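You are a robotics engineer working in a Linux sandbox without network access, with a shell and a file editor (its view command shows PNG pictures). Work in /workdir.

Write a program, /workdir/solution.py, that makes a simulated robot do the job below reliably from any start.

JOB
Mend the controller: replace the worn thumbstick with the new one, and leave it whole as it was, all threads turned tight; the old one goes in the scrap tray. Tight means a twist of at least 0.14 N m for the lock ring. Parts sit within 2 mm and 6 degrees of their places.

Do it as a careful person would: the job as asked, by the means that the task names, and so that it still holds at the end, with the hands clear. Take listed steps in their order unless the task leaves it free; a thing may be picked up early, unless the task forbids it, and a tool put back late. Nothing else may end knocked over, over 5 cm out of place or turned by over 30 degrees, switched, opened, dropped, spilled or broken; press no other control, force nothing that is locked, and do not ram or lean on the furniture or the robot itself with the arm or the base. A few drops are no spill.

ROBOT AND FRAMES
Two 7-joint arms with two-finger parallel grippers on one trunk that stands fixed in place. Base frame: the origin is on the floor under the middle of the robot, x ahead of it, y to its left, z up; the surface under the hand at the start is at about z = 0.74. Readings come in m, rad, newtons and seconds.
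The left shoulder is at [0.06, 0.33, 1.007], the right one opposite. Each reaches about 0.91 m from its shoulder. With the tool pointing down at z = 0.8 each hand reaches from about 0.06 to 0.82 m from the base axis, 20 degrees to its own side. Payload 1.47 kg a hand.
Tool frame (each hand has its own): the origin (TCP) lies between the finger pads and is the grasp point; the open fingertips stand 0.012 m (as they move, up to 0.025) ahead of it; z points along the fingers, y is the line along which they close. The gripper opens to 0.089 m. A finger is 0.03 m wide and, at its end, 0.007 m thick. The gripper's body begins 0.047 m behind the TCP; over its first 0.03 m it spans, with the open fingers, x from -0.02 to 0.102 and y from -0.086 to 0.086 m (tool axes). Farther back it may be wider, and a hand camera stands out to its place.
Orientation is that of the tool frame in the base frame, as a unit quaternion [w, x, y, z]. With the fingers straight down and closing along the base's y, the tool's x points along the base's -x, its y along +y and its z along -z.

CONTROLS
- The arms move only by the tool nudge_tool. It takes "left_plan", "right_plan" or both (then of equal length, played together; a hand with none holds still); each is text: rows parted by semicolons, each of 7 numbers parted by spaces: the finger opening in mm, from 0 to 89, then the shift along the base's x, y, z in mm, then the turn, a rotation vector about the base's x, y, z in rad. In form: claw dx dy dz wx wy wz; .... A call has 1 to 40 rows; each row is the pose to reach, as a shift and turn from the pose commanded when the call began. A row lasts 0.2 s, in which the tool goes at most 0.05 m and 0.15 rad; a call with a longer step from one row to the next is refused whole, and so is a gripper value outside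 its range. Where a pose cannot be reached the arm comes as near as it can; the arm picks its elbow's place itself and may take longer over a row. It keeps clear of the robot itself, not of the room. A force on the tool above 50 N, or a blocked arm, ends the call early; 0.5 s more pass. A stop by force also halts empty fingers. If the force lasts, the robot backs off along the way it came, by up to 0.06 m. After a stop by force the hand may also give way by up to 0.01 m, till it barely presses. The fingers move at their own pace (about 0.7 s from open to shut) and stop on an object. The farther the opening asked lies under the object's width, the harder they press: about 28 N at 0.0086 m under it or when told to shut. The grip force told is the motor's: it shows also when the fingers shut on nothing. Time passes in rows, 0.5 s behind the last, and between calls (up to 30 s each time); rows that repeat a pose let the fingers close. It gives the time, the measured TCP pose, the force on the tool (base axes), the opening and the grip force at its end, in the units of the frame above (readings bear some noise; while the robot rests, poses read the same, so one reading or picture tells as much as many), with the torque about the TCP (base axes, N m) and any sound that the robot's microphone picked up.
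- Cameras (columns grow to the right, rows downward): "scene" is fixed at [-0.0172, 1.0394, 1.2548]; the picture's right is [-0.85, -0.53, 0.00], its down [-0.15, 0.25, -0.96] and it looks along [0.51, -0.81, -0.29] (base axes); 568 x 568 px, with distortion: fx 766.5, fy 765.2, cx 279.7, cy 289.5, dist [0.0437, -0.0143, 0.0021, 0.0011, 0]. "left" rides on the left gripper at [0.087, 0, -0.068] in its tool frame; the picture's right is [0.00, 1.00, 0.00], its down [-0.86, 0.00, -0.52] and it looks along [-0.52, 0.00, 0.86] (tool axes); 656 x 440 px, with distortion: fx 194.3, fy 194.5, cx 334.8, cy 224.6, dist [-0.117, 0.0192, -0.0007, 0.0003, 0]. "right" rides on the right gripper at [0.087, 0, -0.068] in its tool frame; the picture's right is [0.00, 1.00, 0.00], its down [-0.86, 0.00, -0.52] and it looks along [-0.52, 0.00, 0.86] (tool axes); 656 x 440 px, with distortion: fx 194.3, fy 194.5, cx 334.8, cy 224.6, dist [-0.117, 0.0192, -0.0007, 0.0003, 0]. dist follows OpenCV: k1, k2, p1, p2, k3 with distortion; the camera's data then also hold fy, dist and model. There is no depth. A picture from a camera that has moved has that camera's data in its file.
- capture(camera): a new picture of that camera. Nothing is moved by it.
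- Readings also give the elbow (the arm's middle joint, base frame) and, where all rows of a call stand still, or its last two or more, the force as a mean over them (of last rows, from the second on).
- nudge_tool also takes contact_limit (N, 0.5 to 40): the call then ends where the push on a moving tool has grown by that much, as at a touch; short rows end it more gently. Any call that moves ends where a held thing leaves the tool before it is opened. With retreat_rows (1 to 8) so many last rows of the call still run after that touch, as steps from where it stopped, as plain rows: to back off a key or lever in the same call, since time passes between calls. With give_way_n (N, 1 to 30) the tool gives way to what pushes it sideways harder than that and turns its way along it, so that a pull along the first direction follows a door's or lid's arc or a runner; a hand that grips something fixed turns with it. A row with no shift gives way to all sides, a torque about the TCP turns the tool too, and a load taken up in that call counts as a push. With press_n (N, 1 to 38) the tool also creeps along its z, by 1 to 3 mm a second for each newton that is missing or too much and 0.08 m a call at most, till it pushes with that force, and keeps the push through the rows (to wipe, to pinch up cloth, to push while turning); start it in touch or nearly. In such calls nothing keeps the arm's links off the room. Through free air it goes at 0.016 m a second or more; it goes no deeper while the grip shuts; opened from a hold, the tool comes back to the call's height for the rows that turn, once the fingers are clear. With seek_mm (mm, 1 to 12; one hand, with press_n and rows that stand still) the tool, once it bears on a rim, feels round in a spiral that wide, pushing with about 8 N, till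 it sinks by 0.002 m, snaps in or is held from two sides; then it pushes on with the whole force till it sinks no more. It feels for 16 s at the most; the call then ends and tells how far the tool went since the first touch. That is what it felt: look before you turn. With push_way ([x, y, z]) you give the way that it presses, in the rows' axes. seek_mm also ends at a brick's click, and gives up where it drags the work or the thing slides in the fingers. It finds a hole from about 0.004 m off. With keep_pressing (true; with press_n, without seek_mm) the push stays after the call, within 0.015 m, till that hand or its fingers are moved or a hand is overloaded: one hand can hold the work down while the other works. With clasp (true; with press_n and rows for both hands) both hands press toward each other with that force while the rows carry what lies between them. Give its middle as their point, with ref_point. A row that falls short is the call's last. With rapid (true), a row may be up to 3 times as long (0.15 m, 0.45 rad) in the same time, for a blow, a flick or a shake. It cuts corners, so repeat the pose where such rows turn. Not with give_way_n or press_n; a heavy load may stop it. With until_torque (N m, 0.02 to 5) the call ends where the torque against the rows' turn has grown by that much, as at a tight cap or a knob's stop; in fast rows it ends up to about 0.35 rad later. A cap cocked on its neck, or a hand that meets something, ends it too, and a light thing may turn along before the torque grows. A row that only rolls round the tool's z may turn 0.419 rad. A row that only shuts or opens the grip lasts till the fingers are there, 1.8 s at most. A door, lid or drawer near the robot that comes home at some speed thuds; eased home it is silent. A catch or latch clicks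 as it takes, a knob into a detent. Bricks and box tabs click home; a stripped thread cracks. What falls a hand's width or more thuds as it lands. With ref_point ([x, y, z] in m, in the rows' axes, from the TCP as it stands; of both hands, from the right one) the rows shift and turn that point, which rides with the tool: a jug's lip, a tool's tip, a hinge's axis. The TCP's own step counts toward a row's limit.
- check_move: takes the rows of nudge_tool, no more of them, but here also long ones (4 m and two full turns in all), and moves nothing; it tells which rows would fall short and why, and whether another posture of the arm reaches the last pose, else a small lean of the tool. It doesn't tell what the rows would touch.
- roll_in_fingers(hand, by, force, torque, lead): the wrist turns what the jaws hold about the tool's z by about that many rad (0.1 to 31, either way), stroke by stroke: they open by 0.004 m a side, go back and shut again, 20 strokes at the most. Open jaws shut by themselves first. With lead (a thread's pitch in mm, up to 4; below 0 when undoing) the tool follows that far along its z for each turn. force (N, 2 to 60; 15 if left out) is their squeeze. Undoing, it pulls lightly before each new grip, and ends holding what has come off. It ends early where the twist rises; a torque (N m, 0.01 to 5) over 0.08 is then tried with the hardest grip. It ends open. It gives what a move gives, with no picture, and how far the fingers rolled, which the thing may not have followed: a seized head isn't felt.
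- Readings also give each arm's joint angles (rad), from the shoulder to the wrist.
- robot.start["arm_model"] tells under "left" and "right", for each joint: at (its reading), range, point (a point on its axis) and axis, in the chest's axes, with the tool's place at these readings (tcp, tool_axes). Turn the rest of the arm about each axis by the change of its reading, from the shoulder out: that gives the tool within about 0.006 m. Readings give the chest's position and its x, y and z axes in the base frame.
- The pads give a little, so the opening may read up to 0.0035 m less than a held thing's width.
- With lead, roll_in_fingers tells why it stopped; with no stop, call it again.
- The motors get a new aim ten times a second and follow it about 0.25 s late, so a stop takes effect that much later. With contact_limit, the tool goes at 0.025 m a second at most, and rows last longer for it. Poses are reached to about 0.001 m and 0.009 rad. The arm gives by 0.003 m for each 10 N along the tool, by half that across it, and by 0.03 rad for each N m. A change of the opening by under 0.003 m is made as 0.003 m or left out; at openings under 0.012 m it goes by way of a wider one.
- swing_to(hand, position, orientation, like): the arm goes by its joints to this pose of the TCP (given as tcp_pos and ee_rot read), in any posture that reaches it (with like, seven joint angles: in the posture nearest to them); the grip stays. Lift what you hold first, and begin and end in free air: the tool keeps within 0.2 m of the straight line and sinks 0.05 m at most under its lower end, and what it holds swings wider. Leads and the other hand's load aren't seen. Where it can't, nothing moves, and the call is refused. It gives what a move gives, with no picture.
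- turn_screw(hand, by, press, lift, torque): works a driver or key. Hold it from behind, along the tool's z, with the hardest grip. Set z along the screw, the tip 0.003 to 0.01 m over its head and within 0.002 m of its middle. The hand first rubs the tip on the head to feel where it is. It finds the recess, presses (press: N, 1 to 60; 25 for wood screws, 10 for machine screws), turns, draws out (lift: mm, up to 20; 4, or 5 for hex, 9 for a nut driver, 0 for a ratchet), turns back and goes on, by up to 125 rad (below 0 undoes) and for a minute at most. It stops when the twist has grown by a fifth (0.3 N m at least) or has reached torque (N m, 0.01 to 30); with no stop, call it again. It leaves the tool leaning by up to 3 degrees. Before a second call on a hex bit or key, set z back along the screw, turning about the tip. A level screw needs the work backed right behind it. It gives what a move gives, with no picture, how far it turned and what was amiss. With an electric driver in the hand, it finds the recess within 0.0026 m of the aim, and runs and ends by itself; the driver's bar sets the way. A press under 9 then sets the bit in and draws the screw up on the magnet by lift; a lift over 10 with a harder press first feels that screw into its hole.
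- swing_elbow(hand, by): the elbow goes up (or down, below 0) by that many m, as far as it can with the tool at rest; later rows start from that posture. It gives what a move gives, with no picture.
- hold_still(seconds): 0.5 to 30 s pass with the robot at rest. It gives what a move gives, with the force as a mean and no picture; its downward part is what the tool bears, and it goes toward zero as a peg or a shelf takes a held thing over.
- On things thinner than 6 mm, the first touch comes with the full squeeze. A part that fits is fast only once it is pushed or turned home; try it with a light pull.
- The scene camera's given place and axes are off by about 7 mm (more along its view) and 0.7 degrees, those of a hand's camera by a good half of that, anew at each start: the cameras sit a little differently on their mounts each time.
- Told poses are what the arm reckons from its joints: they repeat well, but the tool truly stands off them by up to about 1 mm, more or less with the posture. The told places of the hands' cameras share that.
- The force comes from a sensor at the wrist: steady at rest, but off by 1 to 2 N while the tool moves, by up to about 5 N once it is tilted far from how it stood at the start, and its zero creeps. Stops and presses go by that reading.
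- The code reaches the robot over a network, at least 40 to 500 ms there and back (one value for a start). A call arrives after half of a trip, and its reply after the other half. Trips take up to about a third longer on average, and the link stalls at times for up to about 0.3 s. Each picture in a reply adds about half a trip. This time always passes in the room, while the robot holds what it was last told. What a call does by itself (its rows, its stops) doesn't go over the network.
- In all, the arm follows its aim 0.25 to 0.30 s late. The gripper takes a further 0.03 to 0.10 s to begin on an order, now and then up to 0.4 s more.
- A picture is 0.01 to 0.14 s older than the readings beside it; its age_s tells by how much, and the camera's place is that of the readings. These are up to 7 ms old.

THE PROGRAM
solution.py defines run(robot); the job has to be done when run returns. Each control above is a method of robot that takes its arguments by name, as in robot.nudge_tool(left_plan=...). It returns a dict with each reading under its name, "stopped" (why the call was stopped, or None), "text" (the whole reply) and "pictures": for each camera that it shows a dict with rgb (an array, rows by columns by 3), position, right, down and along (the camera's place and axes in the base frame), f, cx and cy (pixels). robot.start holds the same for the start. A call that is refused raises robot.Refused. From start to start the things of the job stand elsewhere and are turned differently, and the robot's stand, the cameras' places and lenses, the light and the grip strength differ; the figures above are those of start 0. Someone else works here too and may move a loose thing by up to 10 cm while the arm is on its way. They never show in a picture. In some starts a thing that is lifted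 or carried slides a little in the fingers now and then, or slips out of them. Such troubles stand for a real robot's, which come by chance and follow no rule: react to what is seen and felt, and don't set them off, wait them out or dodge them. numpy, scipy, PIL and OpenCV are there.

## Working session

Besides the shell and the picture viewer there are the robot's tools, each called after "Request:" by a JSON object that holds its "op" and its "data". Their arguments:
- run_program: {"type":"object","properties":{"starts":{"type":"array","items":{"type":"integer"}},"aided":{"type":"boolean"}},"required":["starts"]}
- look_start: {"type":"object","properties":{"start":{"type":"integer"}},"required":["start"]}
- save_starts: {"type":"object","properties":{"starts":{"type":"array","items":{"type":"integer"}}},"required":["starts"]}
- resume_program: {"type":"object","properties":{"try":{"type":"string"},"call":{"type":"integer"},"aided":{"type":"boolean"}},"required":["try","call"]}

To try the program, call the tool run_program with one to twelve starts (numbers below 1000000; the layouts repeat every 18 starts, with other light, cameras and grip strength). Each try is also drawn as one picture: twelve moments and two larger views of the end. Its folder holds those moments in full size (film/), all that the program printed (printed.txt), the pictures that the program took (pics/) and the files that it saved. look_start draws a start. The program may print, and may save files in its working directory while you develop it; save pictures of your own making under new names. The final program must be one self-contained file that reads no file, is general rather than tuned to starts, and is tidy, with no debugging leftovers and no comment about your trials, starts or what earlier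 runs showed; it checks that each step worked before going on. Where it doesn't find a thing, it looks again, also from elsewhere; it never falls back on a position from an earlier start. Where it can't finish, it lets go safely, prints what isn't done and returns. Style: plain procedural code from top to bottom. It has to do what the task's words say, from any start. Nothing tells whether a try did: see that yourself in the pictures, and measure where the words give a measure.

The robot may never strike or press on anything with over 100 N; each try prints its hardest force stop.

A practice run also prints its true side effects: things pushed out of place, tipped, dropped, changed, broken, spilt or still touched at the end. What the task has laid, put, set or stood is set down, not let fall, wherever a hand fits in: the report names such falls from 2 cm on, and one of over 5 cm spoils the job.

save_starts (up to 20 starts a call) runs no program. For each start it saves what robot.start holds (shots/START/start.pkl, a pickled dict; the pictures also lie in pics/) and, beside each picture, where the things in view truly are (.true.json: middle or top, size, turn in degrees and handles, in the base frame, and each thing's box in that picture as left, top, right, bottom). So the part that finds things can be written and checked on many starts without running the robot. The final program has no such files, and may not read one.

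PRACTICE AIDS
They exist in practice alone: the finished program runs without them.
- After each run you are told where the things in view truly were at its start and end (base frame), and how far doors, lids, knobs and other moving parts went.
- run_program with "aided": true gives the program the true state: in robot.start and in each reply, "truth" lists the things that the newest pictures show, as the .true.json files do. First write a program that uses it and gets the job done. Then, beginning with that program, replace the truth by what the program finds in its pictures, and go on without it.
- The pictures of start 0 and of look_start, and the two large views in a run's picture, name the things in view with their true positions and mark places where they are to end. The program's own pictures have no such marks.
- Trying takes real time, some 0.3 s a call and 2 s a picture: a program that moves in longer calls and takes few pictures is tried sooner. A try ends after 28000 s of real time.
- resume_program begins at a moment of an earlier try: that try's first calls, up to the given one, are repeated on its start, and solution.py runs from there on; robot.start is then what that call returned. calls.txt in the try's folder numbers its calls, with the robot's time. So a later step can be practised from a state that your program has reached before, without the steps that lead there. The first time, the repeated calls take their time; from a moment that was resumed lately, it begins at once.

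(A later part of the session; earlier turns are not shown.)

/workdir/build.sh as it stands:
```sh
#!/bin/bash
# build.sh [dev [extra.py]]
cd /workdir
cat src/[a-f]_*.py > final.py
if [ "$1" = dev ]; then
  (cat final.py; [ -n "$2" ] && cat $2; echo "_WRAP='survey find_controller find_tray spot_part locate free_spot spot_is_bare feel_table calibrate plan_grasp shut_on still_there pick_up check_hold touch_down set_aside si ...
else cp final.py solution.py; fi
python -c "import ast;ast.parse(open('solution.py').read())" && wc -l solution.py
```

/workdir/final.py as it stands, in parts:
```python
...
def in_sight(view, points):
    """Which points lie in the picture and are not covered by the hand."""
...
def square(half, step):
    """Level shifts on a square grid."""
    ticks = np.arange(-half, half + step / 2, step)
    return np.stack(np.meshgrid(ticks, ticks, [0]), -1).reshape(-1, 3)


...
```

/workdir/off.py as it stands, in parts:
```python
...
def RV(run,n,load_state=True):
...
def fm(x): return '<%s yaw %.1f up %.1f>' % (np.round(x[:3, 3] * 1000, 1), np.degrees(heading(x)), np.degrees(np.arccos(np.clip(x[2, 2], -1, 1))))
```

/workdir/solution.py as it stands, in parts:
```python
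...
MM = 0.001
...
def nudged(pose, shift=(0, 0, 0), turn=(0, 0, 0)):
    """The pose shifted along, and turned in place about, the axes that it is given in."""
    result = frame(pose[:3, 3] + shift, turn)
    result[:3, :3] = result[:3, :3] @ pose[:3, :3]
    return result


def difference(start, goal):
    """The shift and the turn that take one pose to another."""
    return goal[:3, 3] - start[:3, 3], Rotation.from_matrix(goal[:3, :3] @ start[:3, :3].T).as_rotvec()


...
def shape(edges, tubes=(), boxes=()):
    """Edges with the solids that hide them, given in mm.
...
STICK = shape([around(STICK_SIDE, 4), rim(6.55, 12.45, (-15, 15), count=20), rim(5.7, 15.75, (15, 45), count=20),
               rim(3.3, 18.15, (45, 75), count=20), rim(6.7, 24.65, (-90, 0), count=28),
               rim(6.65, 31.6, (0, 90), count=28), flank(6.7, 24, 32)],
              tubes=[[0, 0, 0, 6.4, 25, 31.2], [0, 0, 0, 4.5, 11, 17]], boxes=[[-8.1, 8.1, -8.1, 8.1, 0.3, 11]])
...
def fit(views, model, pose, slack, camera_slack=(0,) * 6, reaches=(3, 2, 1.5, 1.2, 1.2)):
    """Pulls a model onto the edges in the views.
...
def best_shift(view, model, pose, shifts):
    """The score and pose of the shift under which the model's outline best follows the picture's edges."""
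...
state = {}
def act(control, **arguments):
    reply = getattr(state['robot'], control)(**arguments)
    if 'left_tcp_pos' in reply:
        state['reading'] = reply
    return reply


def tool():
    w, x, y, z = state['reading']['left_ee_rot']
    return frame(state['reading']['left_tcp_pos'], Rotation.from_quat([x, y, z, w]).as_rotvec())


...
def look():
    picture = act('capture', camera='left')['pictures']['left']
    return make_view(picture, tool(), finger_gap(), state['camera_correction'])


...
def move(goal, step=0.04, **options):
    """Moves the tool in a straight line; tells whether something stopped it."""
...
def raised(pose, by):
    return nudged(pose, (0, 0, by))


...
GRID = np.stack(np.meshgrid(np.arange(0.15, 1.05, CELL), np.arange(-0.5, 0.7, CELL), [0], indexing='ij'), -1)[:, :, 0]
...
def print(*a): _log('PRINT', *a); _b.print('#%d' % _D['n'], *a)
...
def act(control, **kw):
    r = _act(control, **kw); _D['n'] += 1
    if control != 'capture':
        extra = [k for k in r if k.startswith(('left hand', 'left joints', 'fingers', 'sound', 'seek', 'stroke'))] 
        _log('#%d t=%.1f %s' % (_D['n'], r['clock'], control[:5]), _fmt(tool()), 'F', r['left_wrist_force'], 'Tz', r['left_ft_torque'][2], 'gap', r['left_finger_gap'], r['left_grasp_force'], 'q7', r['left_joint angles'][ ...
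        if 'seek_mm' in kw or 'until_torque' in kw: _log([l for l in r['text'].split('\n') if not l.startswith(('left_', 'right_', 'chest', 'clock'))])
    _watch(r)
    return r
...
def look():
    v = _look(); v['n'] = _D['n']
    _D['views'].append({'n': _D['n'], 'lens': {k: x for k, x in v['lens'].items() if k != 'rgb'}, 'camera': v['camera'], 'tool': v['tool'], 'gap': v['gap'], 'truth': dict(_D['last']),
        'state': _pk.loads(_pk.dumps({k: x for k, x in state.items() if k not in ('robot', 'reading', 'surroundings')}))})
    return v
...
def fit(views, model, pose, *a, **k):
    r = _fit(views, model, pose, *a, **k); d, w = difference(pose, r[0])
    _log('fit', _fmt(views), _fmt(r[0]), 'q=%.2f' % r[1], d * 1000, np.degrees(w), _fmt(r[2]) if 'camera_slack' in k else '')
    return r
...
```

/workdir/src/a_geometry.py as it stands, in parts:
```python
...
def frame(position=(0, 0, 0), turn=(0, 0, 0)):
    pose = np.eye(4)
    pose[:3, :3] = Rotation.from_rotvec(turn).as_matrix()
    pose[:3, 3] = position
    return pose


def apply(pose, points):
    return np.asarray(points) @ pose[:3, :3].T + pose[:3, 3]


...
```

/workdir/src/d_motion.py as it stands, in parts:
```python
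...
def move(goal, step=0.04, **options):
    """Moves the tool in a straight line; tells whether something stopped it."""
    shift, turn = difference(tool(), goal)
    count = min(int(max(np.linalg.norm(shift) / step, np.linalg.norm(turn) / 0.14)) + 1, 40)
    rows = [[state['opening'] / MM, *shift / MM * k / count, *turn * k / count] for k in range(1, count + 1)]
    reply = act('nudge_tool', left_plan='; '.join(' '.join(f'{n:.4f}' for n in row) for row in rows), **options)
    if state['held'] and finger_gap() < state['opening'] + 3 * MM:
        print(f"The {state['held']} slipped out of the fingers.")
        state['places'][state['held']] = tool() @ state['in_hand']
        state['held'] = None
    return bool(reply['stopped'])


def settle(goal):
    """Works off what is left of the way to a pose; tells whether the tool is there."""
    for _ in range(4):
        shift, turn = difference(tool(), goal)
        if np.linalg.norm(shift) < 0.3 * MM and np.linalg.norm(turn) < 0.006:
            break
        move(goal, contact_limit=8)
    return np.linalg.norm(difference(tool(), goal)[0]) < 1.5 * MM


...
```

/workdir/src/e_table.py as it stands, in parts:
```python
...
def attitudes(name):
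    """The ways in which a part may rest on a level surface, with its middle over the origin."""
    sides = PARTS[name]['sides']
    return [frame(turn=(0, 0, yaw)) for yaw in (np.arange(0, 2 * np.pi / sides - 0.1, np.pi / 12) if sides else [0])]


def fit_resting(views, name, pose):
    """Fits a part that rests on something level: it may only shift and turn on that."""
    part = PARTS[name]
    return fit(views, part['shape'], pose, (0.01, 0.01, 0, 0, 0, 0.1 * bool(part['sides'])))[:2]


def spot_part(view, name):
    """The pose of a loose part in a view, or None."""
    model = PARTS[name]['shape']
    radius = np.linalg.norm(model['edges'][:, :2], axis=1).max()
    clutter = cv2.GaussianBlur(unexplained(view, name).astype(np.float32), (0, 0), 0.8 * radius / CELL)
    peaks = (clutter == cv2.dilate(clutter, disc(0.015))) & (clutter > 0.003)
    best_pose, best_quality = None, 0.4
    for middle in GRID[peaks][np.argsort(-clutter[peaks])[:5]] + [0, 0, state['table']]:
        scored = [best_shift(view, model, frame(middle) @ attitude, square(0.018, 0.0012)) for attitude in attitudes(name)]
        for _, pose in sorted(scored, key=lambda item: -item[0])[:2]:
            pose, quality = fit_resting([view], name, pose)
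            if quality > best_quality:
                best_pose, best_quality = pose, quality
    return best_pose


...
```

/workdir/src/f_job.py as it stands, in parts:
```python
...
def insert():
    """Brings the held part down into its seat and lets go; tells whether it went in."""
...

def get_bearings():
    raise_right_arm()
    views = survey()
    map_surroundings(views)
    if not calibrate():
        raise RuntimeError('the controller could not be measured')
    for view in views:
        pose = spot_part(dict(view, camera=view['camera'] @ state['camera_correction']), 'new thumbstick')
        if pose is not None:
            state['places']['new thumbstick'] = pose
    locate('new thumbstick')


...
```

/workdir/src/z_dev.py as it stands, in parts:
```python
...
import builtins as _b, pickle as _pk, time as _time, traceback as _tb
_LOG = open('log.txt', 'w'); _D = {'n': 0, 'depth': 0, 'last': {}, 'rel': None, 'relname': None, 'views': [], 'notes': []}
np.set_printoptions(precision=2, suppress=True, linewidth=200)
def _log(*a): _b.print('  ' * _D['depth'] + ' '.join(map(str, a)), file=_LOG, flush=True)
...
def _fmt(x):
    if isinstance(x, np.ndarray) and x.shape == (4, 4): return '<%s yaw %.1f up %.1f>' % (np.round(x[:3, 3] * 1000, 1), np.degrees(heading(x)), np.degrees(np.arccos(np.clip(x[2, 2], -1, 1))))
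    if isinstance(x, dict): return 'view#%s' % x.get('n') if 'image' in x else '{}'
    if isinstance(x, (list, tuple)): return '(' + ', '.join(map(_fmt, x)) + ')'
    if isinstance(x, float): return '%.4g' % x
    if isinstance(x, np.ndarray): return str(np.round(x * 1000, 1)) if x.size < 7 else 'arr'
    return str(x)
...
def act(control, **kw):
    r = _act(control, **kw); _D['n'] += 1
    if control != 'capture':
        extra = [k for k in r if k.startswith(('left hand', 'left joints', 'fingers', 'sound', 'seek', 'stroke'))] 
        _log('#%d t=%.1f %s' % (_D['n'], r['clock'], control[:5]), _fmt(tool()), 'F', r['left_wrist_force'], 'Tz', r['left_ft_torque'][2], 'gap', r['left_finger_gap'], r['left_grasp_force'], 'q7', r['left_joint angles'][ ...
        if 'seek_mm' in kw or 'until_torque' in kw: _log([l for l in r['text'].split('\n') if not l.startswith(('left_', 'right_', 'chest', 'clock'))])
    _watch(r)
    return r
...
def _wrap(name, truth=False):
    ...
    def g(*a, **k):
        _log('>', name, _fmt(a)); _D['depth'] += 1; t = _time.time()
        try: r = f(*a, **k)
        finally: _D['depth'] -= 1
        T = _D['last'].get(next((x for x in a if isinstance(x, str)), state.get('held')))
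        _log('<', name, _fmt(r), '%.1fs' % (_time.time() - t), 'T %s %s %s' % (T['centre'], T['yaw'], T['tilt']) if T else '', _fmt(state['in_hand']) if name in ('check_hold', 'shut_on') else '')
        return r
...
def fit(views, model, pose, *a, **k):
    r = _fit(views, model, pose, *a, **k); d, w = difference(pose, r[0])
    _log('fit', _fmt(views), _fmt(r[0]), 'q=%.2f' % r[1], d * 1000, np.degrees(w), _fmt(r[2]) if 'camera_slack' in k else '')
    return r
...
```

```bash
cd /workdir; python - <<'EOF'
from off import *
v=RV('011',198)
open('exp1.py','w').write('''
def run(robot):
    state.update(robot=robot, reading=robot.start, opening=0.0048, held='new thumbstick', in_hand=np.array(%r), places={},
                 table=0.7404, camera_correction=np.array(%r), surroundings=np.zeros(GRID.shape[:2], np.float32))
    def meas(tag):
        v=look(); w=dict(v,camera=np.linalg.inv(v['tool'])@v['camera'],tool=np.eye(4),gap=v['gap']+4*MM)
        _,p=best_shift(w,STICK,state['in_hand'],np.outer(np.arange(-3,3.1,.25),[0,MM,0]))
        p,q,_=fit([w],STICK,p,(0.5*MM,2*MM,2*MM,0.005,0.02,0.03))
        print(tag,np.round(p[:3,3]*1000,2),round(q,2),state['reading']['clock'],state['reading']['left_tcp_pos'])
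    meas('a'); meas('b'); act('hold_still',seconds=1); meas('1s'); act('hold_still',seconds=3); meas('4s')
    p0=tool()
    move(nudged(p0,(0,-0.1,0))); meas('-y'); move(p0,step=0.01); meas('+y slow'); move(raised(p0,0.02),step=0.007); meas('up'); move(p0,step=0.007); meas('down')
    def step(d,**k):
        a=tool(); act('nudge_tool',left_plan='4.8 %%f %%f %%f 0 0 0'%%tuple(d),**k); b=tool(); s,t=difference(a,b); print(d,k,np.round(s*1000,1),np.round(np.degrees(t),2),np.round(b[:3,3]*1000,1))
    for d in [(0,0,0),(0,0,0),(0,.3,0),(0,.3,0),(0,.3,0),(0,.3,0),(0,-.3,0),(0,-.3,0),(0,-.3,0),(0,-.3,0),(0,-1,0),(0,1,0),(0,-1,0),(0,1,0),(0,0,0),(.3,0,0),(.3,0,0),(.3,0,0),(-.3,0,0),(-.3,0,0),(-.3,0,0),(-.3,0,0),(1,0,0),(-1,0,0),(0,0,-5),(0,0,-5),(0,0,5),(0,0,5)]: step(d)
    for d in [(0,0,0),(0,0,0),(0,.3,0),(0,.3,0),(0,-.3,0),(0,-.3,0),(0,0,-5),(0,0,5)]: step(d,contact_limit=8)
'''%(state['in_hand'].tolist(),state['camera_correction'].tolist()))
EOF
cat src/[a-f]_*.py exp1.py > solution.py
```

```text
(no output)
```

Request:
{"op": "resume_program", "data": {"try": "011_start2", "call": 197, "aided": true}}

```text
start 2: the program ran to its end; ended at 421 s after 50 calls; force stops 0; side effects: service stick is still touched; picture: runs/012_start2/film.png
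truly, at the start (base frame, m): new thumbstick middle [0.535, 0.025, 0.756], turned 61.0 degrees; face plate middle [0.625, 0.09, 0.798], turned -90.0 degrees; lock ring middle [0.625, 0.09, 0.788], turned -90.0 degrees; worn thumbstick middle [0.632, 0.09, 0.8], turned -90.0 degrees; scrap tray top [0.601, -0.104, 0.744], turned -43.0 degrees; scrap tray middle [0.601, -0.104, 0.753], turned -43.0 degrees
truly, at the end (base frame, m): new thumbstick middle [0.632, 0.092, 0.841], turned 91.0 degrees; dust collar middle [0.423, 0.09, 0.744], turned -90.0 degrees; face plate middle [0.532, 0.227, 0.749], turned -90.0 degrees; lock ring middle [0.641, 0.23, 0.746], turned -90.0 degrees; worn thumbstick middle [0.595, -0.097, 0.76], turned -129.0 degrees; scrap tray top [0.601, -0.104, 0.744], turned -43.0 degrees; scrap tray middle [0.601, -0.104, 0.753], turned -43.0 degrees; leaflet middle [0.869, -0.048, 0.873], turned -99.0 degrees
.6 [0.6363, 0.0921, 0.8556]
up [-4.1  -0.08 30.47] 0.59 385.3 [0.6372, 0.0917, 0.8753]
down [-4.1  -0.4  30.35] 0.57 387.0 [0.6369, 0.0922, 0.8547]
(0, 0, 0) {} [ 0.1 -0.2  0.5] [ 0.   -0.11 -0.  ] [637.   92.  855.2]
(0, 0, 0) {} [-0.1 -0.1  0. ] [0. 0. 0.] [636.9  91.9 855.2]
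(0, 0.3, 0) {} [0.  0.1 0. ] [0. 0. 0.] [636.9  92.  855.2]
(0, 0.3, 0) {} [0. 0. 0.] [0. 0. 0.] [636.9  92.  855.2]
(0, 0.3, 0) {} [0. 0. 0.] [0. 0. 0.] [636.9  92.  855.2]
(0, 0.3, 0) {} [-0.3  1.2 -0.1] [0. 0. 0.] [636.6  93.2 855.1]
(0, -0.3, 0) {} [ 0.  -0.1  0. ] [0. 0. 0.] [636.6  93.1 855.1]
(0, -0.3, 0) {} [ 0.4 -0.9  0. ] [0. 0. 0.] [637.   92.2 855.1]
(0, -0.3, 0) {} [-0.1  0.2  0. ] [0. 0. 0.] [636.9  92.4 855.1]
(0, -0.3, 0) {} [0. 0. 0.] [0. 0. 0.] [636.9  92.4 855.1]
(0, -1, 0) {} [-0.6 -1.7 -0.1] [0. 0. 0.] [636.3  90.7 855. ]
(0, 1, 0) {} [ 0.6  1.7 -0.1] [0. 0. 0.] [636.9  92.4 854.9]
(0, -1, 0) {} [-0.6 -1.6  0.3] [0. 0. 0.] [636.3  90.8 855.2]
(0, 1, 0) {} [ 0.5  1.6 -0.1] [0. 0. 0.] [636.8  92.4 855.1]
(0, 0, 0) {} [-0.1 -0.1 -0.1] [0. 0. 0.] [636.7  92.3 855. ]
(0.3, 0, 0) {} [0. 0. 0.] [0. 0. 0.] [636.7  92.3 855. ]
(0.3, 0, 0) {} [0. 0. 0.] [0. 0. 0.] [636.7  92.3 855. ]
(0.3, 0, 0) {} [ 0.5 -1.  -0.1] [0. 0. 0.] [637.2  91.3 854.9]
(-0.3, 0, 0) {} [0.1 0.2 0.1] [0. 0. 0.] [637.3  91.5 855. ]
(-0.3, 0, 0) {} [0. 0. 0.] [0. 0. 0.] [637.3  91.5 855. ]
(-0.3, 0, 0) {} [0. 0. 0.] [0. 0. 0.] [637.3  91.5 855. ]
(-0.3, 0, 0) {} [-1.3  0.8  0.1] [0. 0. 0.] [636.   92.3 855.1]
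(1, 0, 0) {} [ 1.4 -0.8  0. ] [0. 0. 0.] [637.4  91.5 855.1]
(-1, 0, 0) {} [-1.5  0.7 -0.2] [0. 0. 0.] [635.9  92.2 854.9]
(0, 0, -5) {} [ 0.6 -0.3 -5.2] [0. 0. 0.] [636.5  91.9 849.7]
(0, 0, -5) {} [-0.3  0.3 -4.3] [0. 0. 0.] [636.2  92.2 845.4]
(0, 0, 5) {} [0.  0.1 4.2] [-0.    0.11  0.  ] [636.2  92.3 849.6]
(0, 0, 5) {} [ 0.2 -0.1  5.6] [ 0.   -0.11 -0.  ] [636.4  92.2 855.2]
(0, 0, 0) {'contact_limit': 8} [ 0.   0.  -0.3] [0. 0. 0.] [636.4  92.2 854.9]
(0, 0, 0) {'contact_limit': 8} [0.  0.  0.1] [0. 0. 0.] [636.4  92.2 855. ]
(0, 0.3, 0) {'contact_limit': 8} [0. 0. 0.] [0. 0. 0.] [636.4  92.2 855. ]
(0, 0.3, 0) {'contact_limit': 8} [0. 0. 0.] [0. 0. 0.] [636.4  92.2 855. ]
(0, -0.3, 0) {'contact_limit': 8} [0. 0. 0.] [0. 0. 0.] [636.4  92.2 855. ]
(0, -0.3, 0) {'contact_limit': 8} [0. 0. 0.] [0. 0. 0.] [636.4  92.2 855. ]
(0, 0, -5) {'contact_limit': 8} [ 0.3  0.  -4.4] [0. 0. 0.] [636.7  92.2 850.6]
(0, 0, 5) {'contact_limit': 8} [-0.6 -0.2  4.2] [-0.    0.11  0.  ] [636.1  92.  854.8]
```

```bash
cd /workdir; head -9 runs/012_start2/printed.txt
```

```text
a [-4.11 -1.6  30.57] 0.57 372.1 [0.6363, 0.0903, 0.8553]
b [-4.1  -2.13 30.76] 0.56 372.1 [0.6363, 0.0903, 0.8553]
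1s [-4.15 -0.22 30.53] 0.56 374.6 [0.6368, 0.092, 0.8554]
4s [-4.14 -0.22 30.53] 0.57 378.6 [0.6368, 0.092, 0.8554]
-y [-4.24  0.38 30.61] 0.63 380.3 [0.637, -0.0083, 0.8558]
+y slow [-4.12  0.09 30.12] 0.57 383.6 [0.6363, 0.0921, 0.8556]
up [-4.1  -0.08 30.47] 0.59 385.3 [0.6372, 0.0917, 0.8753]
down [-4.1  -0.4  30.35] 0.57 387.0 [0.6369, 0.0922, 0.8547]
(0, 0, 0) {} [ 0.1 -0.2  0.5] [ 0.   -0.11 -0.  ] [637.   92.  855.2]
```

```bash
cd /workdir; python - <<'EOF'
import re
def sub(f,a,b):
    s=open(f).read(); assert s.count(a)==1,(f,a,s.count(a)); open(f,'w').write(s.replace(a,b))
sub('src/d_motion.py','''    """Moves the tool in a straight line; tells whether something stopped it."""
    shift, turn = difference(tool(), goal)
    count = min(int(max(np.linalg.norm(shift) / step, np.linalg.norm(turn) / 0.14)) + 1, 40)
    rows = [[state['opening'] / MM, *shift / MM * k / count, *turn * k / count] for k in range(1, count + 1)]
''','''    """Moves the tool in a straight line and lets it come to rest; tells whether something stopped it."""
    shift, turn = difference(tool(), goal)
    count = min(int(max(np.linalg.norm(shift) / step, np.linalg.norm(turn) / 0.14)) + 1, 37)
    shares = np.minimum(np.arange(1, count + 4) / count, 1)
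    rows = [[state['opening'] / MM, *share * shift / MM, *share * turn] for share in shares]
''')
sub('src/d_motion.py','''    for _ in range(4):
        shift, turn = difference(tool(), goal)
        if np.linalg.norm(shift) < 0.3 * MM and np.linalg.norm(turn) < 0.006:
            break
        move(goal, contact_limit=8)
    return np.linalg.norm(difference(tool(), goal)[0]) < 1.5 * MM
''','''    for tolerance in np.linspace(0.4, 0.9, 6) * MM:
        shift, turn = difference(tool(), goal)
        if np.linalg.norm(shift * [1, 1, 0.6]) < tolerance and np.linalg.norm(turn) < 0.012:
            break
        move(nudged(tool(), 0.7 * shift, 0.7 * turn) if np.linalg.norm(shift) < 2 * MM else goal, contact_limit=8)
    return np.linalg.norm(difference(tool(), goal)[0]) < 1.5 * MM
''')
sub('src/e_table.py','''    best_pose, best_quality = None, 0.4
    for middle in GRID[peaks][np.argsort(-clutter[peaks])[:5]] + [0, 0, state['table']]:
        scored = [best_shift(view, model, frame(middle) @ attitude, square(0.018, 0.0012)) for attitude in attitudes(name)]
        for _, pose in sorted(scored, key=lambda item: -item[0])[:2]:
            pose, quality = fit_resting([view], name, pose)
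            if quality > best_quality:
                best_pose, best_quality = pose, quality
    return best_pose
''','''    middles = list(GRID[peaks][np.argsort(-clutter[peaks])[:30]])
    if name in state['places']:
        middles.insert(0, state['places'][name][:3, 3] * [1, 1, 0])
    best_pose, best_quality = None, 0.42
    for middle in np.add(middles, [0, 0, state['table']]):
        scored = [best_shift(view, model, frame(middle) @ attitude, square(0.018, 0.0012)) for attitude in attitudes(name)]
        for score, pose in sorted(scored, key=lambda item: -item[0])[:2]:
            if score > 0.12 and in_sight(view, apply(pose, model['edges'][:, :3])).mean() > 0.8:
                pose, quality = fit_resting([view], name, pose)
                if quality > best_quality:
                    best_pose, best_quality = pose, quality
        if best_quality > 0.55:
            break
    return best_pose
''')
s=open('src/f_job.py').read()
s=s[:s.index('def get_bearings')]+s[s.index('def run(robot)'):]
open('src/f_job.py','w').write(s)
sub('src/z_dev.py',"""    _log('fit', _fmt(views)""","""    if r[1] > 0.35 or _D['depth'] < 9 and 'spot_part' not in _D['stack']: _log('fit', _fmt(views)""")
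sub('src/z_dev.py',"_log('>', name, _fmt(a)); _D['depth'] += 1;","_log('>', name, _fmt(a)); _D['depth'] += 1; _D['stack'].append(name);")
sub('src/z_dev.py',"finally: _D['depth'] -= 1","finally: _D['depth'] -= 1; _D['stack'].pop()")
sub('src/z_dev.py',"'notes': []}","'notes': [], 'stack': []}")
sub('src/z_dev.py',"('left hand', 'left joints', 'fingers'","('left hand', 'fingers'")
EOF
cat > t14.py <<'EOF'
from off import *
for n,name in ((4,'new thumbstick'),(10,'new thumbstick'),(120,'new thumbstick'),(124,'new thumbstick'),(128,'new thumbstick'),(215,'dust collar'),(249,'face plate'),(279,'lock ring')):
    v=RV('011',n)
    if n==4: st=RV('011',10); state['places']={}
    for keep in (1,0):
        if not keep: state['places'].pop(name,None)
        t=time.time(); p=spot_part(v,name); print(n,name,p is not None and fm(p),v['truth'][name]['centre'],'%.1f'%(time.time()-t))
EOF
python t14.py; ./build.sh dev
```

```text
4 new thumbstick <[532.4  22.5 740. ] yaw 60.6 up 0.0> [0.535, 0.025, 0.756] 0.3
4 new thumbstick <[532.4  22.5 740. ] yaw 60.6 up 0.0> [0.535, 0.025, 0.756] 0.2
10 new thumbstick <[534.4  27.6 740. ] yaw 59.9 up 0.0> [0.535, 0.025, 0.756] 0.2
10 new thumbstick <[534.4  27.6 740. ] yaw 59.8 up 0.0> [0.535, 0.025, 0.756] 0.3
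120 new thumbstick <[535.2  26.2 740.4] yaw 59.2 up 0.0> [0.535, 0.025, 0.756] 0.2
120 new thumbstick <[535.2  26.2 740.4] yaw 59.2 up 0.0> [0.535, 0.025, 0.756] 0.3
124 new thumbstick <[535.3  26.  740.4] yaw 59.5 up 0.0> [0.535, 0.025, 0.756] 0.2
124 new thumbstick <[535.3  26.  740.4] yaw 59.5 up 0.0> [0.535, 0.025, 0.756] 0.3
128 new thumbstick <[535.3  26.1 740.4] yaw 60.7 up 0.0> [0.535, 0.025, 0.756] 0.3
128 new thumbstick <[535.3  26.1 740.4] yaw 60.7 up 0.0> [0.535, 0.025, 0.756] 0.3
215 dust collar <[423.   90.2 740.4] yaw 0.0 up 0.0> [0.423, 0.09, 0.744] 0.2
215 dust collar <[423.   90.2 740.4] yaw 0.0 up 0.0> [0.423, 0.09, 0.744] 0.2
249 face plate <[531.9 227.6 740.4] yaw 0.3 up 0.0> [0.532, 0.227, 0.749] 0.3
249 face plate <[531.9 227.6 740.4] yaw 0.3 up 0.0> [0.532, 0.227, 0.749] 0.5
279 lock ring <[640.6 230.2 740.4] yaw 0.0 up 0.0> [0.641, 0.23, 0.746] 0.3
279 lock ring <[640.6 230.2 740.4] yaw 0.0 up 0.0> [0.641, 0.23, 0.746] 0.2
1103 solution.py
```

Request:
{"op": "run_program", "data": {"starts": [100,101,102,103,104,105,106,107,108], "aided": true}}

```text
start 100: the program ran to its end; ended at 612 s after 237 calls; force stops 0; side effects: none; picture: runs/013_start100/film.png
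truly, at the start (base frame, m): new thumbstick middle [0.652, -0.068, 0.756], turned -167.0 degrees; face plate middle [0.675, 0.04, 0.798], turned -90.0 degrees; lock ring middle [0.675, 0.04, 0.788], turned -90.0 degrees; worn thumbstick middle [0.682, 0.04, 0.8], turned -90.0 degrees; scrap tray top [0.556, -0.177, 0.744], turned -173.0 degrees; scrap tray middle [0.556, -0.177, 0.753], turned -173.0 degrees
truly, at the end (base frame, m): new thumbstick middle [0.682, 0.04, 0.801], turned -179.0 degrees; face plate middle [0.675, 0.04, 0.798], turned -90.0 degrees; lock ring middle [0.675, 0.04, 0.788], turned -87.0 degrees; worn thumbstick middle [0.548, -0.173, 0.76], turned -136.0 degrees; scrap tray top [0.556, -0.177, 0.744], turned -173.0 degrees; leaflet middle [0.907, -0.03, 0.873], turned -85.0 degrees; scrap tray middle [0.556, -0.177, 0.753], turned -173.0 degrees
#236 The lock ring is tight: it withstood 0.23 N m.
#236 The controller is mended.

start 101: the program ran to its end; ended at 522 s after 213 calls; force stops 0; side effects: none; picture: runs/013_start101/film.png
truly, at the start (base frame, m): new thumbstick middle [0.578, -0.003, 0.756], turned 85.0 degrees; face plate middle [0.575, 0.14, 0.798], turned -90.0 degrees; lock ring middle [0.575, 0.14, 0.788], turned -90.0 degrees; worn thumbstick middle [0.582, 0.14, 0.8], turned -90.0 degrees; scrap tray top [0.509, -0.188, 0.744], turned -81.0 degrees; scrap tray middle [0.509, -0.188, 0.753], turned -81.0 degrees; leaflet middle [0.838, 0.122, 0.873], turned -79.0 degrees
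truly, at the end (base frame, m): new thumbstick middle [0.582, 0.14, 0.801], turned 91.0 degrees; face plate middle [0.575, 0.14, 0.798], turned -90.0 degrees; lock ring middle [0.575, 0.14, 0.788], turned -87.0 degrees; worn thumbstick middle [0.507, -0.182, 0.76], turned -139.0 degrees; scrap tray top [0.509, -0.188, 0.744], turned -81.0 degrees; leaflet middle [0.838, 0.122, 0.873], turned -79.0 degrees; scrap tray middle [0.509, -0.188, 0.753], turned -81.0 degrees
#212 The lock ring is tight: it withstood 0.23 N m.
#212 The controller is mended.

start 102: the program ran to its end; ended at 531 s after 226 calls; force stops 0; side effects: none; picture: runs/013_start102/film.png
truly, at the start (base frame, m): new thumbstick middle [0.774, 0.042, 0.756], turned 108.0 degrees; face plate middle [0.725, 0.14, 0.798], turned -90.0 degrees; lock ring middle [0.725, 0.14, 0.788], turned -90.0 degrees; worn thumbstick middle [0.732, 0.14, 0.8], turned -90.0 degrees; scrap tray top [0.645, -0.101, 0.744], turned 164.0 degrees; scrap tray middle [0.645, -0.101, 0.753], turned 164.0 degrees
truly, at the end (base frame, m): new thumbstick middle [0.732, 0.14, 0.801], turned 89.0 degrees; face plate middle [0.725, 0.14, 0.798], turned -90.0 degrees; lock ring middle [0.725, 0.14, 0.788], turned -92.0 degrees; worn thumbstick middle [0.638, -0.1, 0.76], turned -127.0 degrees; scrap tray top [0.645, -0.101, 0.744], turned 164.0 degrees; leaflet middle [0.993, 0.154, 0.873], turned -96.0 degrees; scrap tray middle [0.645, -0.101, 0.753], turned 164.0 degrees
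#225 The lock ring is tight: it withstood 0.23 N m.
#225 The controller is mended.

start 103: the program ran to its end; ended at 583 s after 234 calls; force stops 0; side effects: none; picture: runs/013_start103/film.png
truly, at the start (base frame, m): new thumbstick middle [0.705, -0.013, 0.756], turned 165.0 degrees; face plate middle [0.675, 0.04, 0.798], turned -90.0 degrees; lock ring middle [0.675, 0.04, 0.788], turned -90.0 degrees; worn thumbstick middle [0.682, 0.04, 0.8], turned -90.0 degrees; scrap tray top [0.613, -0.089, 0.744], turned 88.0 degrees; scrap tray middle [0.613, -0.089, 0.753], turned 88.0 degrees
truly, at the end (base frame, m): new thumbstick middle [0.682, 0.04, 0.801], turned 180.0 degrees; face plate middle [0.675, 0.04, 0.798], turned -90.0 degrees; lock ring middle [0.675, 0.04, 0.788], turned -91.0 degrees; worn thumbstick middle [0.606, -0.083, 0.76], turned -127.0 degrees; scrap tray top [0.613, -0.089, 0.744], turned 88.0 degrees; scrap tray middle [0.613, -0.089, 0.753], turned 88.0 degrees; leaflet middle [0.916, 0.118, 0.873], turned -99.0 degrees
#233 The lock ring is tight: it withstood 0.33 N m.
#233 The controller is mended.

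start 104: the program ran to its end; ended at 569 s after 232 calls; force stops 0; side effects: none; picture: runs/013_start104/film.png
truly, at the start (base frame, m): new thumbstick middle [0.614, -0.181, 0.756], turned -102.0 degrees; face plate middle [0.625, 0.04, 0.798], turned -90.0 degrees; lock ring middle [0.625, 0.04, 0.788], turned -90.0 degrees; worn thumbstick middle [0.632, 0.04, 0.8], turned -90.0 degrees; scrap tray top [0.465, -0.114, 0.744], turned -113.0 degrees; scrap tray middle [0.465, -0.114, 0.753], turned -113.0 degrees
truly, at the end (base frame, m): new thumbstick middle [0.632, 0.04, 0.801], turned -92.0 degrees; face plate middle [0.625, 0.04, 0.798], turned -90.0 degrees; lock ring middle [0.625, 0.04, 0.788], turned -89.0 degrees; worn thumbstick middle [0.453, -0.109, 0.76], turned -138.0 degrees; scrap tray top [0.465, -0.114, 0.744], turned -113.0 degrees; scrap tray middle [0.465, -0.114, 0.753], turned -113.0 degrees; leaflet middle [0.913, -0.04, 0.873], turned -93.0 degrees
#231 The lock ring is tight: it withstood 0.25 N m.
#231 The controller is mended.

start 105: the program ran to its end; ended at 503 s after 207 calls; force stops 0; side effects: none; picture: runs/013_start105/film.png
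truly, at the start (base frame, m): new thumbstick middle [0.54, -0.132, 0.756], turned -5.0 degrees; face plate middle [0.625, 0.09, 0.798], turned -90.0 degrees; lock ring middle [0.625, 0.09, 0.788], turned -90.0 degrees; worn thumbstick middle [0.632, 0.09, 0.8], turned -90.0 degrees; scrap tray top [0.674, -0.079, 0.744], turned 61.0 degrees; scrap tray middle [0.674, -0.079, 0.753], turned 61.0 degrees
truly, at the end (base frame, m): new thumbstick middle [0.632, 0.09, 0.801], turned -3.0 degrees; face plate middle [0.625, 0.09, 0.798], turned -90.0 degrees; lock ring middle [0.625, 0.09, 0.788], turned -92.0 degrees; worn thumbstick middle [0.67, -0.08, 0.76], turned -124.0 degrees; scrap tray top [0.674, -0.079, 0.744], turned 61.0 degrees; scrap tray middle [0.674, -0.079, 0.753], turned 61.0 degrees; leaflet middle [0.89, 0.135, 0.873], turned -82.0 degrees
#206 The lock ring is tight: it withstood 0.25 N m.
#206 The controller is mended.

start 106: the program ran to its end; ended at 562 s after 239 calls; force stops 0; side effects: none; picture: runs/013_start106/film.png
truly, at the start (base frame, m): new thumbstick middle [0.607, -0.169, 0.756], turned -15.0 degrees; face plate middle [0.675, 0.14, 0.798], turned -90.0 degrees; lock ring middle [0.675, 0.14, 0.788], turned -90.0 degrees; worn thumbstick middle [0.682, 0.14, 0.8], turned -90.0 degrees; scrap tray top [0.639, -0.017, 0.744], turned 118.0 degrees; scrap tray middle [0.639, -0.017, 0.753], turned 118.0 degrees
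truly, at the end (base frame, m): new thumbstick middle [0.682, 0.14, 0.801], turned 0.0 degrees; face plate middle [0.675, 0.14, 0.798], turned -90.0 degrees; lock ring middle [0.675, 0.14, 0.788], turned -91.0 degrees; worn thumbstick middle [0.629, -0.015, 0.76], turned -121.0 degrees; scrap tray top [0.639, -0.017, 0.744], turned 118.0 degrees; leaflet middle [0.873, 0.191, 0.873], turned -77.0 degrees; scrap tray middle [0.639, -0.017, 0.753], turned 118.0 degrees
#238 The lock ring is tight: it withstood 0.25 N m.
#238 The controller is mended.

start 107: the program ran to its end; ended at 525 s after 196 calls; force stops 0; side effects: none; picture: runs/013_start107/film.png
truly, at the start (base frame, m): new thumbstick middle [0.571, -0.076, 0.756], turned -140.0 degrees; face plate middle [0.675, 0.04, 0.798], turned -90.0 degrees; lock ring middle [0.675, 0.04, 0.788], turned -90.0 degrees; worn thumbstick middle [0.682, 0.04, 0.8], turned -90.0 degrees; scrap tray top [0.697, -0.173, 0.744], turned -96.0 degrees; scrap tray middle [0.697, -0.173, 0.753], turned -96.0 degrees
truly, at the end (base frame, m): new thumbstick middle [0.682, 0.04, 0.801], turned -178.0 degrees; face plate middle [0.675, 0.04, 0.798], turned -90.0 degrees; lock ring middle [0.675, 0.04, 0.788], turned -88.0 degrees; worn thumbstick middle [0.696, -0.171, 0.76], turned -128.0 degrees; scrap tray top [0.697, -0.173, 0.744], turned -96.0 degrees; leaflet middle [0.909, 0.053, 0.873], turned -91.0 degrees; scrap tray middle [0.697, -0.173, 0.753], turned -96.0 degrees
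#195 The lock ring is tight: it withstood 0.25 N m.
#195 The controller is mended.

start 108: the program ran to its end; ended at 487 s after 206 calls; force stops 0; side effects: none; picture: runs/013_start108/film.png
truly, at the start (base frame, m): new thumbstick middle [0.713, 0.22, 0.756], turned 160.0 degrees; face plate middle [0.675, 0.14, 0.798], turned -90.0 degrees; lock ring middle [0.675, 0.14, 0.788], turned -90.0 degrees; worn thumbstick middle [0.682, 0.14, 0.8], turned -90.0 degrees; scrap tray top [0.581, -0.006, 0.744], turned -85.0 degrees; scrap tray middle [0.581, -0.006, 0.753], turned -85.0 degrees
truly, at the end (base frame, m): new thumbstick middle [0.682, 0.14, 0.801], turned 90.0 degrees; face plate middle [0.675, 0.14, 0.798], turned -90.0 degrees; lock ring middle [0.675, 0.14, 0.788], turned -90.0 degrees; worn thumbstick middle [0.58, -0.004, 0.76], turned -123.0 degrees; scrap tray top [0.581, -0.006, 0.744], turned -85.0 degrees; leaflet middle [0.908, 0.118, 0.873], turned -84.0 degrees; scrap tray middle [0.581, -0.006, 0.753], turned -85.0 degrees
#205 The lock ring is tight: it withstood 0.21 N m.
#205 The controller is mended.
```

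```bash
cd /workdir; cat > summ.py <<'EOF'
import sys,glob,re
for run in sorted(sum([glob.glob('runs/'+p+'*') for p in sys.argv[1:]],[])):
    L=open(run+'/log.txt').read().split('\n'); print('==',run[5:], 'pickups',sum('> pick_up' in l for l in L),'asides',sum('> set_aside' in l for l in L),'spots',sum('> spot_part' in l for l in L),'looks',len(glob.glob(run+'/pics/*_left.png')))
    for i,l in enumerate(L):
        s=l.strip()
        if s.startswith('!!MOVED') and 'lock ring' in s and '0.788]' in s: continue
        if s.startswith('!!') or s.startswith('PRINT') and 'mended' not in s and 'withstood' not in s or 'Traceback' in s or 'seek_mm' in s or re.match(r'< (check_hold|insert|sits_at|still_there|spot_is_bare|touch_down|shut_on|reach_into_controller|tray_still_there|calibrate|lies_in_tray) (False|None)',s): print('  ',s[:170])
EOF
python summ.py 013
```

```text
== 013_start100 pickups 5 asides 4 spots 11 looks 43
== 013_start101 pickups 4 asides 3 spots 8 looks 37
   #119 t=308.6 nudge <[584.5 139.7 814.4] yaw 1.4 up 178.3> F [0.8, 0.5, -0.8] Tz -0.01 gap 0.0168 20.8 q7 0.358 stopped in row 4 (left hand): it sank and bears again, or i
== 013_start102 pickups 5 asides 4 spots 9 looks 41
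== 013_start103 pickups 5 asides 4 spots 9 looks 41
== 013_start104 pickups 5 asides 4 spots 9 looks 41
== 013_start105 pickups 4 asides 3 spots 11 looks 40
   #126 t=315.0 nudge <[636.6  91.4 813.8] yaw -3.1 up 179.5> F [-0.6, -0.4, 1.3] Tz 0.04 gap 0.017 28.4 q7 0.346 stopped in row 4 (left hand): it sank and bears again, or i
== 013_start106 pickups 5 asides 4 spots 12 looks 44
== 013_start107 pickups 4 asides 3 spots 8 looks 37
== 013_start108 pickups 4 asides 3 spots 8 looks 37
```

```bash
cd /workdir; for r in 101 105 107; do awk '/> insert/{c++} c==1{print} /< insert/{if(c==1)exit}' runs/013_start$r/log.txt | cut -c1-190; done
```

```text
  > insert ()
    #113 t=291.6 nudge <[585.2 139.3 855.2] yaw 3.2 up 179.6> F [0.3, 0.2, -0.6] Tz -0.01 gap 0.0168 20.7 q7 0.387   
    > check_hold (view#114)
      fit (view#114) <[-4.   0.1 30.2] yaw 3.1 up 179.8> q=0.58 [ 0.21  0.1  -0.27] [ 0.09  0.28 -0.53] 
      fit (view#114) <[-2.9 -0.  30.1] yaw 2.0 up 177.2> q=0.68 [ 0.42 -0.04 -1.3 ] [ 0.7  -2.58 -1.66] 
    < check_hold True 0.1s T [0.582, 0.14, 0.841] 93.0 0 <[-4.   0.1 30.2] yaw 3.1 up 179.8>
    #115 t=293.3 nudge <[585.2 139.3 855.2] yaw 3.2 up 179.6> F [0.3, 0.2, -0.6] Tz -0.01 gap 0.0168 20.7 q7 0.387   {'contact_limit': 8}
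    #116 t=298.0 nudge <[584.7 139.6 823. ] yaw 3.2 up 179.6> F [0.2, 0.3, -0.5] Tz -0.01 gap 0.0168 21.3 q7 0.386   {'contact_limit': 4}
    #117 t=299.5 nudge <[584.6 139.7 821.9] yaw 2.8 up 179.6> F [0.4, 0.2, -0.6] Tz -0.01 gap 0.0168 20.7 q7 0.377   {'contact_limit': 8}
    #118 t=301.2 nudge <[585.4 139.7 817.2] yaw 2.7 up 179.7> F [0.9, 0.0, -1.0] Tz -0.01 gap 0.0172 20.6 q7 0.374 stopped in row 5 touch c  {'contact_limit': 5}
    #119 t=308.6 nudge <[584.5 139.7 814.4] yaw 1.4 up 178.3> F [0.8, 0.5, -0.8] Tz -0.01 gap 0.0168 20.8 q7 0.358 stopped in row 4 (left hand): it sank and bears again, or is held from two 
    ["left joints allow a turn about the tool's z of: [4.014, -3.316]", 'the left tool went since the first touch: [-0.0008, -0.0002, 0.0001]', 'stopped in row 4 (left hand): it sank and bea
    #120 t=309.7 nudge <[584.5 139.7 814.4] yaw 1.4 up 178.3> F [0.3, 0.2, -0.6] Tz -0.01 gap 0.0291 0.0 q7 0.358   
    released new thumbstick [0.582, 0.14, 0.801] 91.0 0
    > sits_at (new thumbstick, <[580.9 139.3 783.9] yaw -0.1 up 0.0>)
      #121 t=312.1 nudge <[584.8 139.7 854.6] yaw 1.4 up 178.3> F [0.3, 0.2, -0.5] Tz 0.0 gap 0.0291 0.0 q7 0.361   
      #122 t=313.6 nudge <[578.  139.8 855.4] yaw 0.0 up 179.9> F [0.4, 0.3, -0.7] Tz -0.01 gap 0.0291 0.0 q7 0.342   
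      fit (view#123) <[580.9 139.3 785.1] yaw 0.1 up 0.2> q=0.56 [ 0.01 -0.01  1.17] [-0.07  0.23  0.2 ] 
    < sits_at True 5.3s T [0.582, 0.14, 0.801] 91.0 0 
  < insert True 34.6s  
  > insert ()
    #118 t=296.1 nudge <[636.6  91.4 855.1] yaw -3.6 up 179.5> F [-0.3, -0.4, 0.0] Tz 0.0 gap 0.017 27.7 q7 0.344   
    > check_hold (view#119)
      fit (view#119) <[-3.7  0.1 30.3] yaw -2.9 up 179.6> q=0.62 [ 0.46  0.11 -0.11] [0.01 0.09 0.52] 
      fit (view#119) <[-2.8  0.1 30. ] yaw -0.8 up 178.6> q=0.70 [ 0.98  0.05 -1.88] [ 0.41 -4.03  2.61] 
    < check_hold True 0.1s T [0.632, 0.09, 0.842] -3.0 0 <[-3.7  0.1 30.3] yaw -2.9 up 179.6>
    #120 t=297.7 nudge <[635.8  90.7 855.2] yaw -3.0 up 179.7> F [-0.3, -0.2, 0.1] Tz 0.0 gap 0.017 27.0 q7 0.349   {'contact_limit': 8}
    #121 t=299.1 nudge <[635.6  91.8 855.3] yaw -2.5 up 179.7> F [-0.1, -0.2, 0.1] Tz 0.0 gap 0.017 27.7 q7 0.356   {'contact_limit': 8}
    #122 t=303.7 nudge <[636.4  91.6 821.5] yaw -2.4 up 179.5> F [-0.1, -0.3, 0.3] Tz 0.02 gap 0.017 27.9 q7 0.356   {'contact_limit': 4}
    #123 t=305.1 nudge <[636.5  91.5 821.6] yaw -2.4 up 179.7> F [-0.2, -0.3, -0.1] Tz 0.01 gap 0.017 28.0 q7 0.356   {'contact_limit': 8}
    #124 t=306.6 nudge <[635.6  91.2 821.5] yaw -2.9 up 179.7> F [-0.2, -0.3, 0.0] Tz 0.01 gap 0.017 28.1 q7 0.349   {'contact_limit': 8}
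    #125 t=308.4 nudge <[636.3  91.5 817. ] yaw -2.7 up 179.5> F [0.5, -0.7, 0.5] Tz 0.06 gap 0.017 28.4 q7 0.349 stopped in row 6 touch c  {'contact_limit': 5}
    #126 t=315.0 nudge <[636.6  91.4 813.8] yaw -3.1 up 179.5> F [-0.6, -0.4, 1.3] Tz 0.04 gap 0.017 28.4 q7 0.346 stopped in row 4 (left hand): it sank and bears again, or is held from two 
    ["left joints allow a turn about the tool's z of: [3.84, -3.142]", 'the left tool went since the first touch: [0.0004, -0.0002, -0.0032]', 'stopped in row 4 (left hand): it sank and bear
    #127 t=316.0 nudge <[636.5  91.4 813.7] yaw -3.1 up 179.5> F [-0.2, -0.4, 0.3] Tz 0.01 gap 0.0291 0.0 q7 0.346   
    released new thumbstick [0.632, 0.09, 0.801] -3.0 0
    > sits_at (new thumbstick, <[632.2  91.7 783.5] yaw 0.3 up 0.0>)
      #128 t=318.4 nudge <[637.3  91.4 854.1] yaw -3.1 up 179.7> F [-0.2, -0.3, 0.0] Tz 0.01 gap 0.0291 0.1 q7 0.346   
      #129 t=319.8 nudge <[628.6  91.8 854.8] yaw 0.1 up 179.6> F [-0.1, -0.4, 0.1] Tz 0.0 gap 0.0291 0.0 q7 0.401   
      fit (view#130) <[632.3  91.8 784.2] yaw -0.2 up 0.4> q=0.49 [0.03 0.12 0.71] [-0.35  0.09 -0.5 ] 
    < sits_at True 5.3s T [0.632, 0.09, 0.801] -3.0 0 
  < insert True 38.5s  
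  > insert ()
    #110 t=304.7 nudge <[686.5  40.  855.7] yaw 2.7 up 179.7> F [-0.2, 0.0, -0.2] Tz -0.01 gap 0.0171 27.7 q7 0.485   
    > check_hold (view#111)
      fit (view#111) <[-4.   0.1 29.9] yaw 2.2 up 179.5> q=0.63 [ 0.2   0.13 -0.37] [ 0.08  0.42 -0.46] 
      fit (view#111) <[-3.2  0.  29.9] yaw 1.3 up 177.2> q=0.70 [ 1.06  0.02 -1.84] [ 0.57 -3.13 -1.44] 
    < check_hold True 0.1s T [0.682, 0.04, 0.842] -177.0 0 <[-4.   0.1 29.9] yaw 2.2 up 179.5>
    #112 t=306.9 nudge <[686.1  40.3 856.5] yaw 2.2 up 179.7> F [-0.3, 0.1, -0.1] Tz 0.0 gap 0.0171 27.9 q7 0.476   {'contact_limit': 8}
    #113 t=311.7 nudge <[686.   39.8 822.4] yaw 2.2 up 179.7> F [-0.1, 0.3, 0.0] Tz -0.01 gap 0.0171 28.0 q7 0.478   {'contact_limit': 4}
    #114 t=314.1 nudge <[686.7  40.1 814.8] yaw 2.2 up 179.9> F [0.5, 1.1, 3.4] Tz -0.02 gap 0.0171 27.8 q7 0.475   {'contact_limit': 5}
    #115 t=315.4 nudge <[685.7  38.7 814.3] yaw 2.1 up 179.8> F [-0.1, -1.2, 2.9] Tz -0.02 gap 0.0293 0.0 q7 0.475   
    released new thumbstick [0.682, 0.04, 0.801] -178.0 0
    > sits_at (new thumbstick, <[682.   39.8 784.6] yaw 0.0 up 0.0>)
      #116 t=318.0 nudge <[686.   40.3 853.7] yaw 2.2 up 179.9> F [-0.4, 0.2, -0.2] Tz 0.0 gap 0.0293 0.1 q7 0.475   
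      #117 t=319.6 nudge <[678.2  40.  855.5] yaw 0.2 up 179.9> F [-0.3, 0.1, 0.0] Tz 0.0 gap 0.0293 0.1 q7 0.449   
      fit (view#118) <[682.1  39.8 785.9] yaw 0.3 up 0.3> q=0.45 [ 0.03 -0.04  1.32] [0.26 0.19 0.23] 
    < sits_at True 5.1s T [0.682, 0.04, 0.801] -178.0 0 
  < insert True 24.8s  
```

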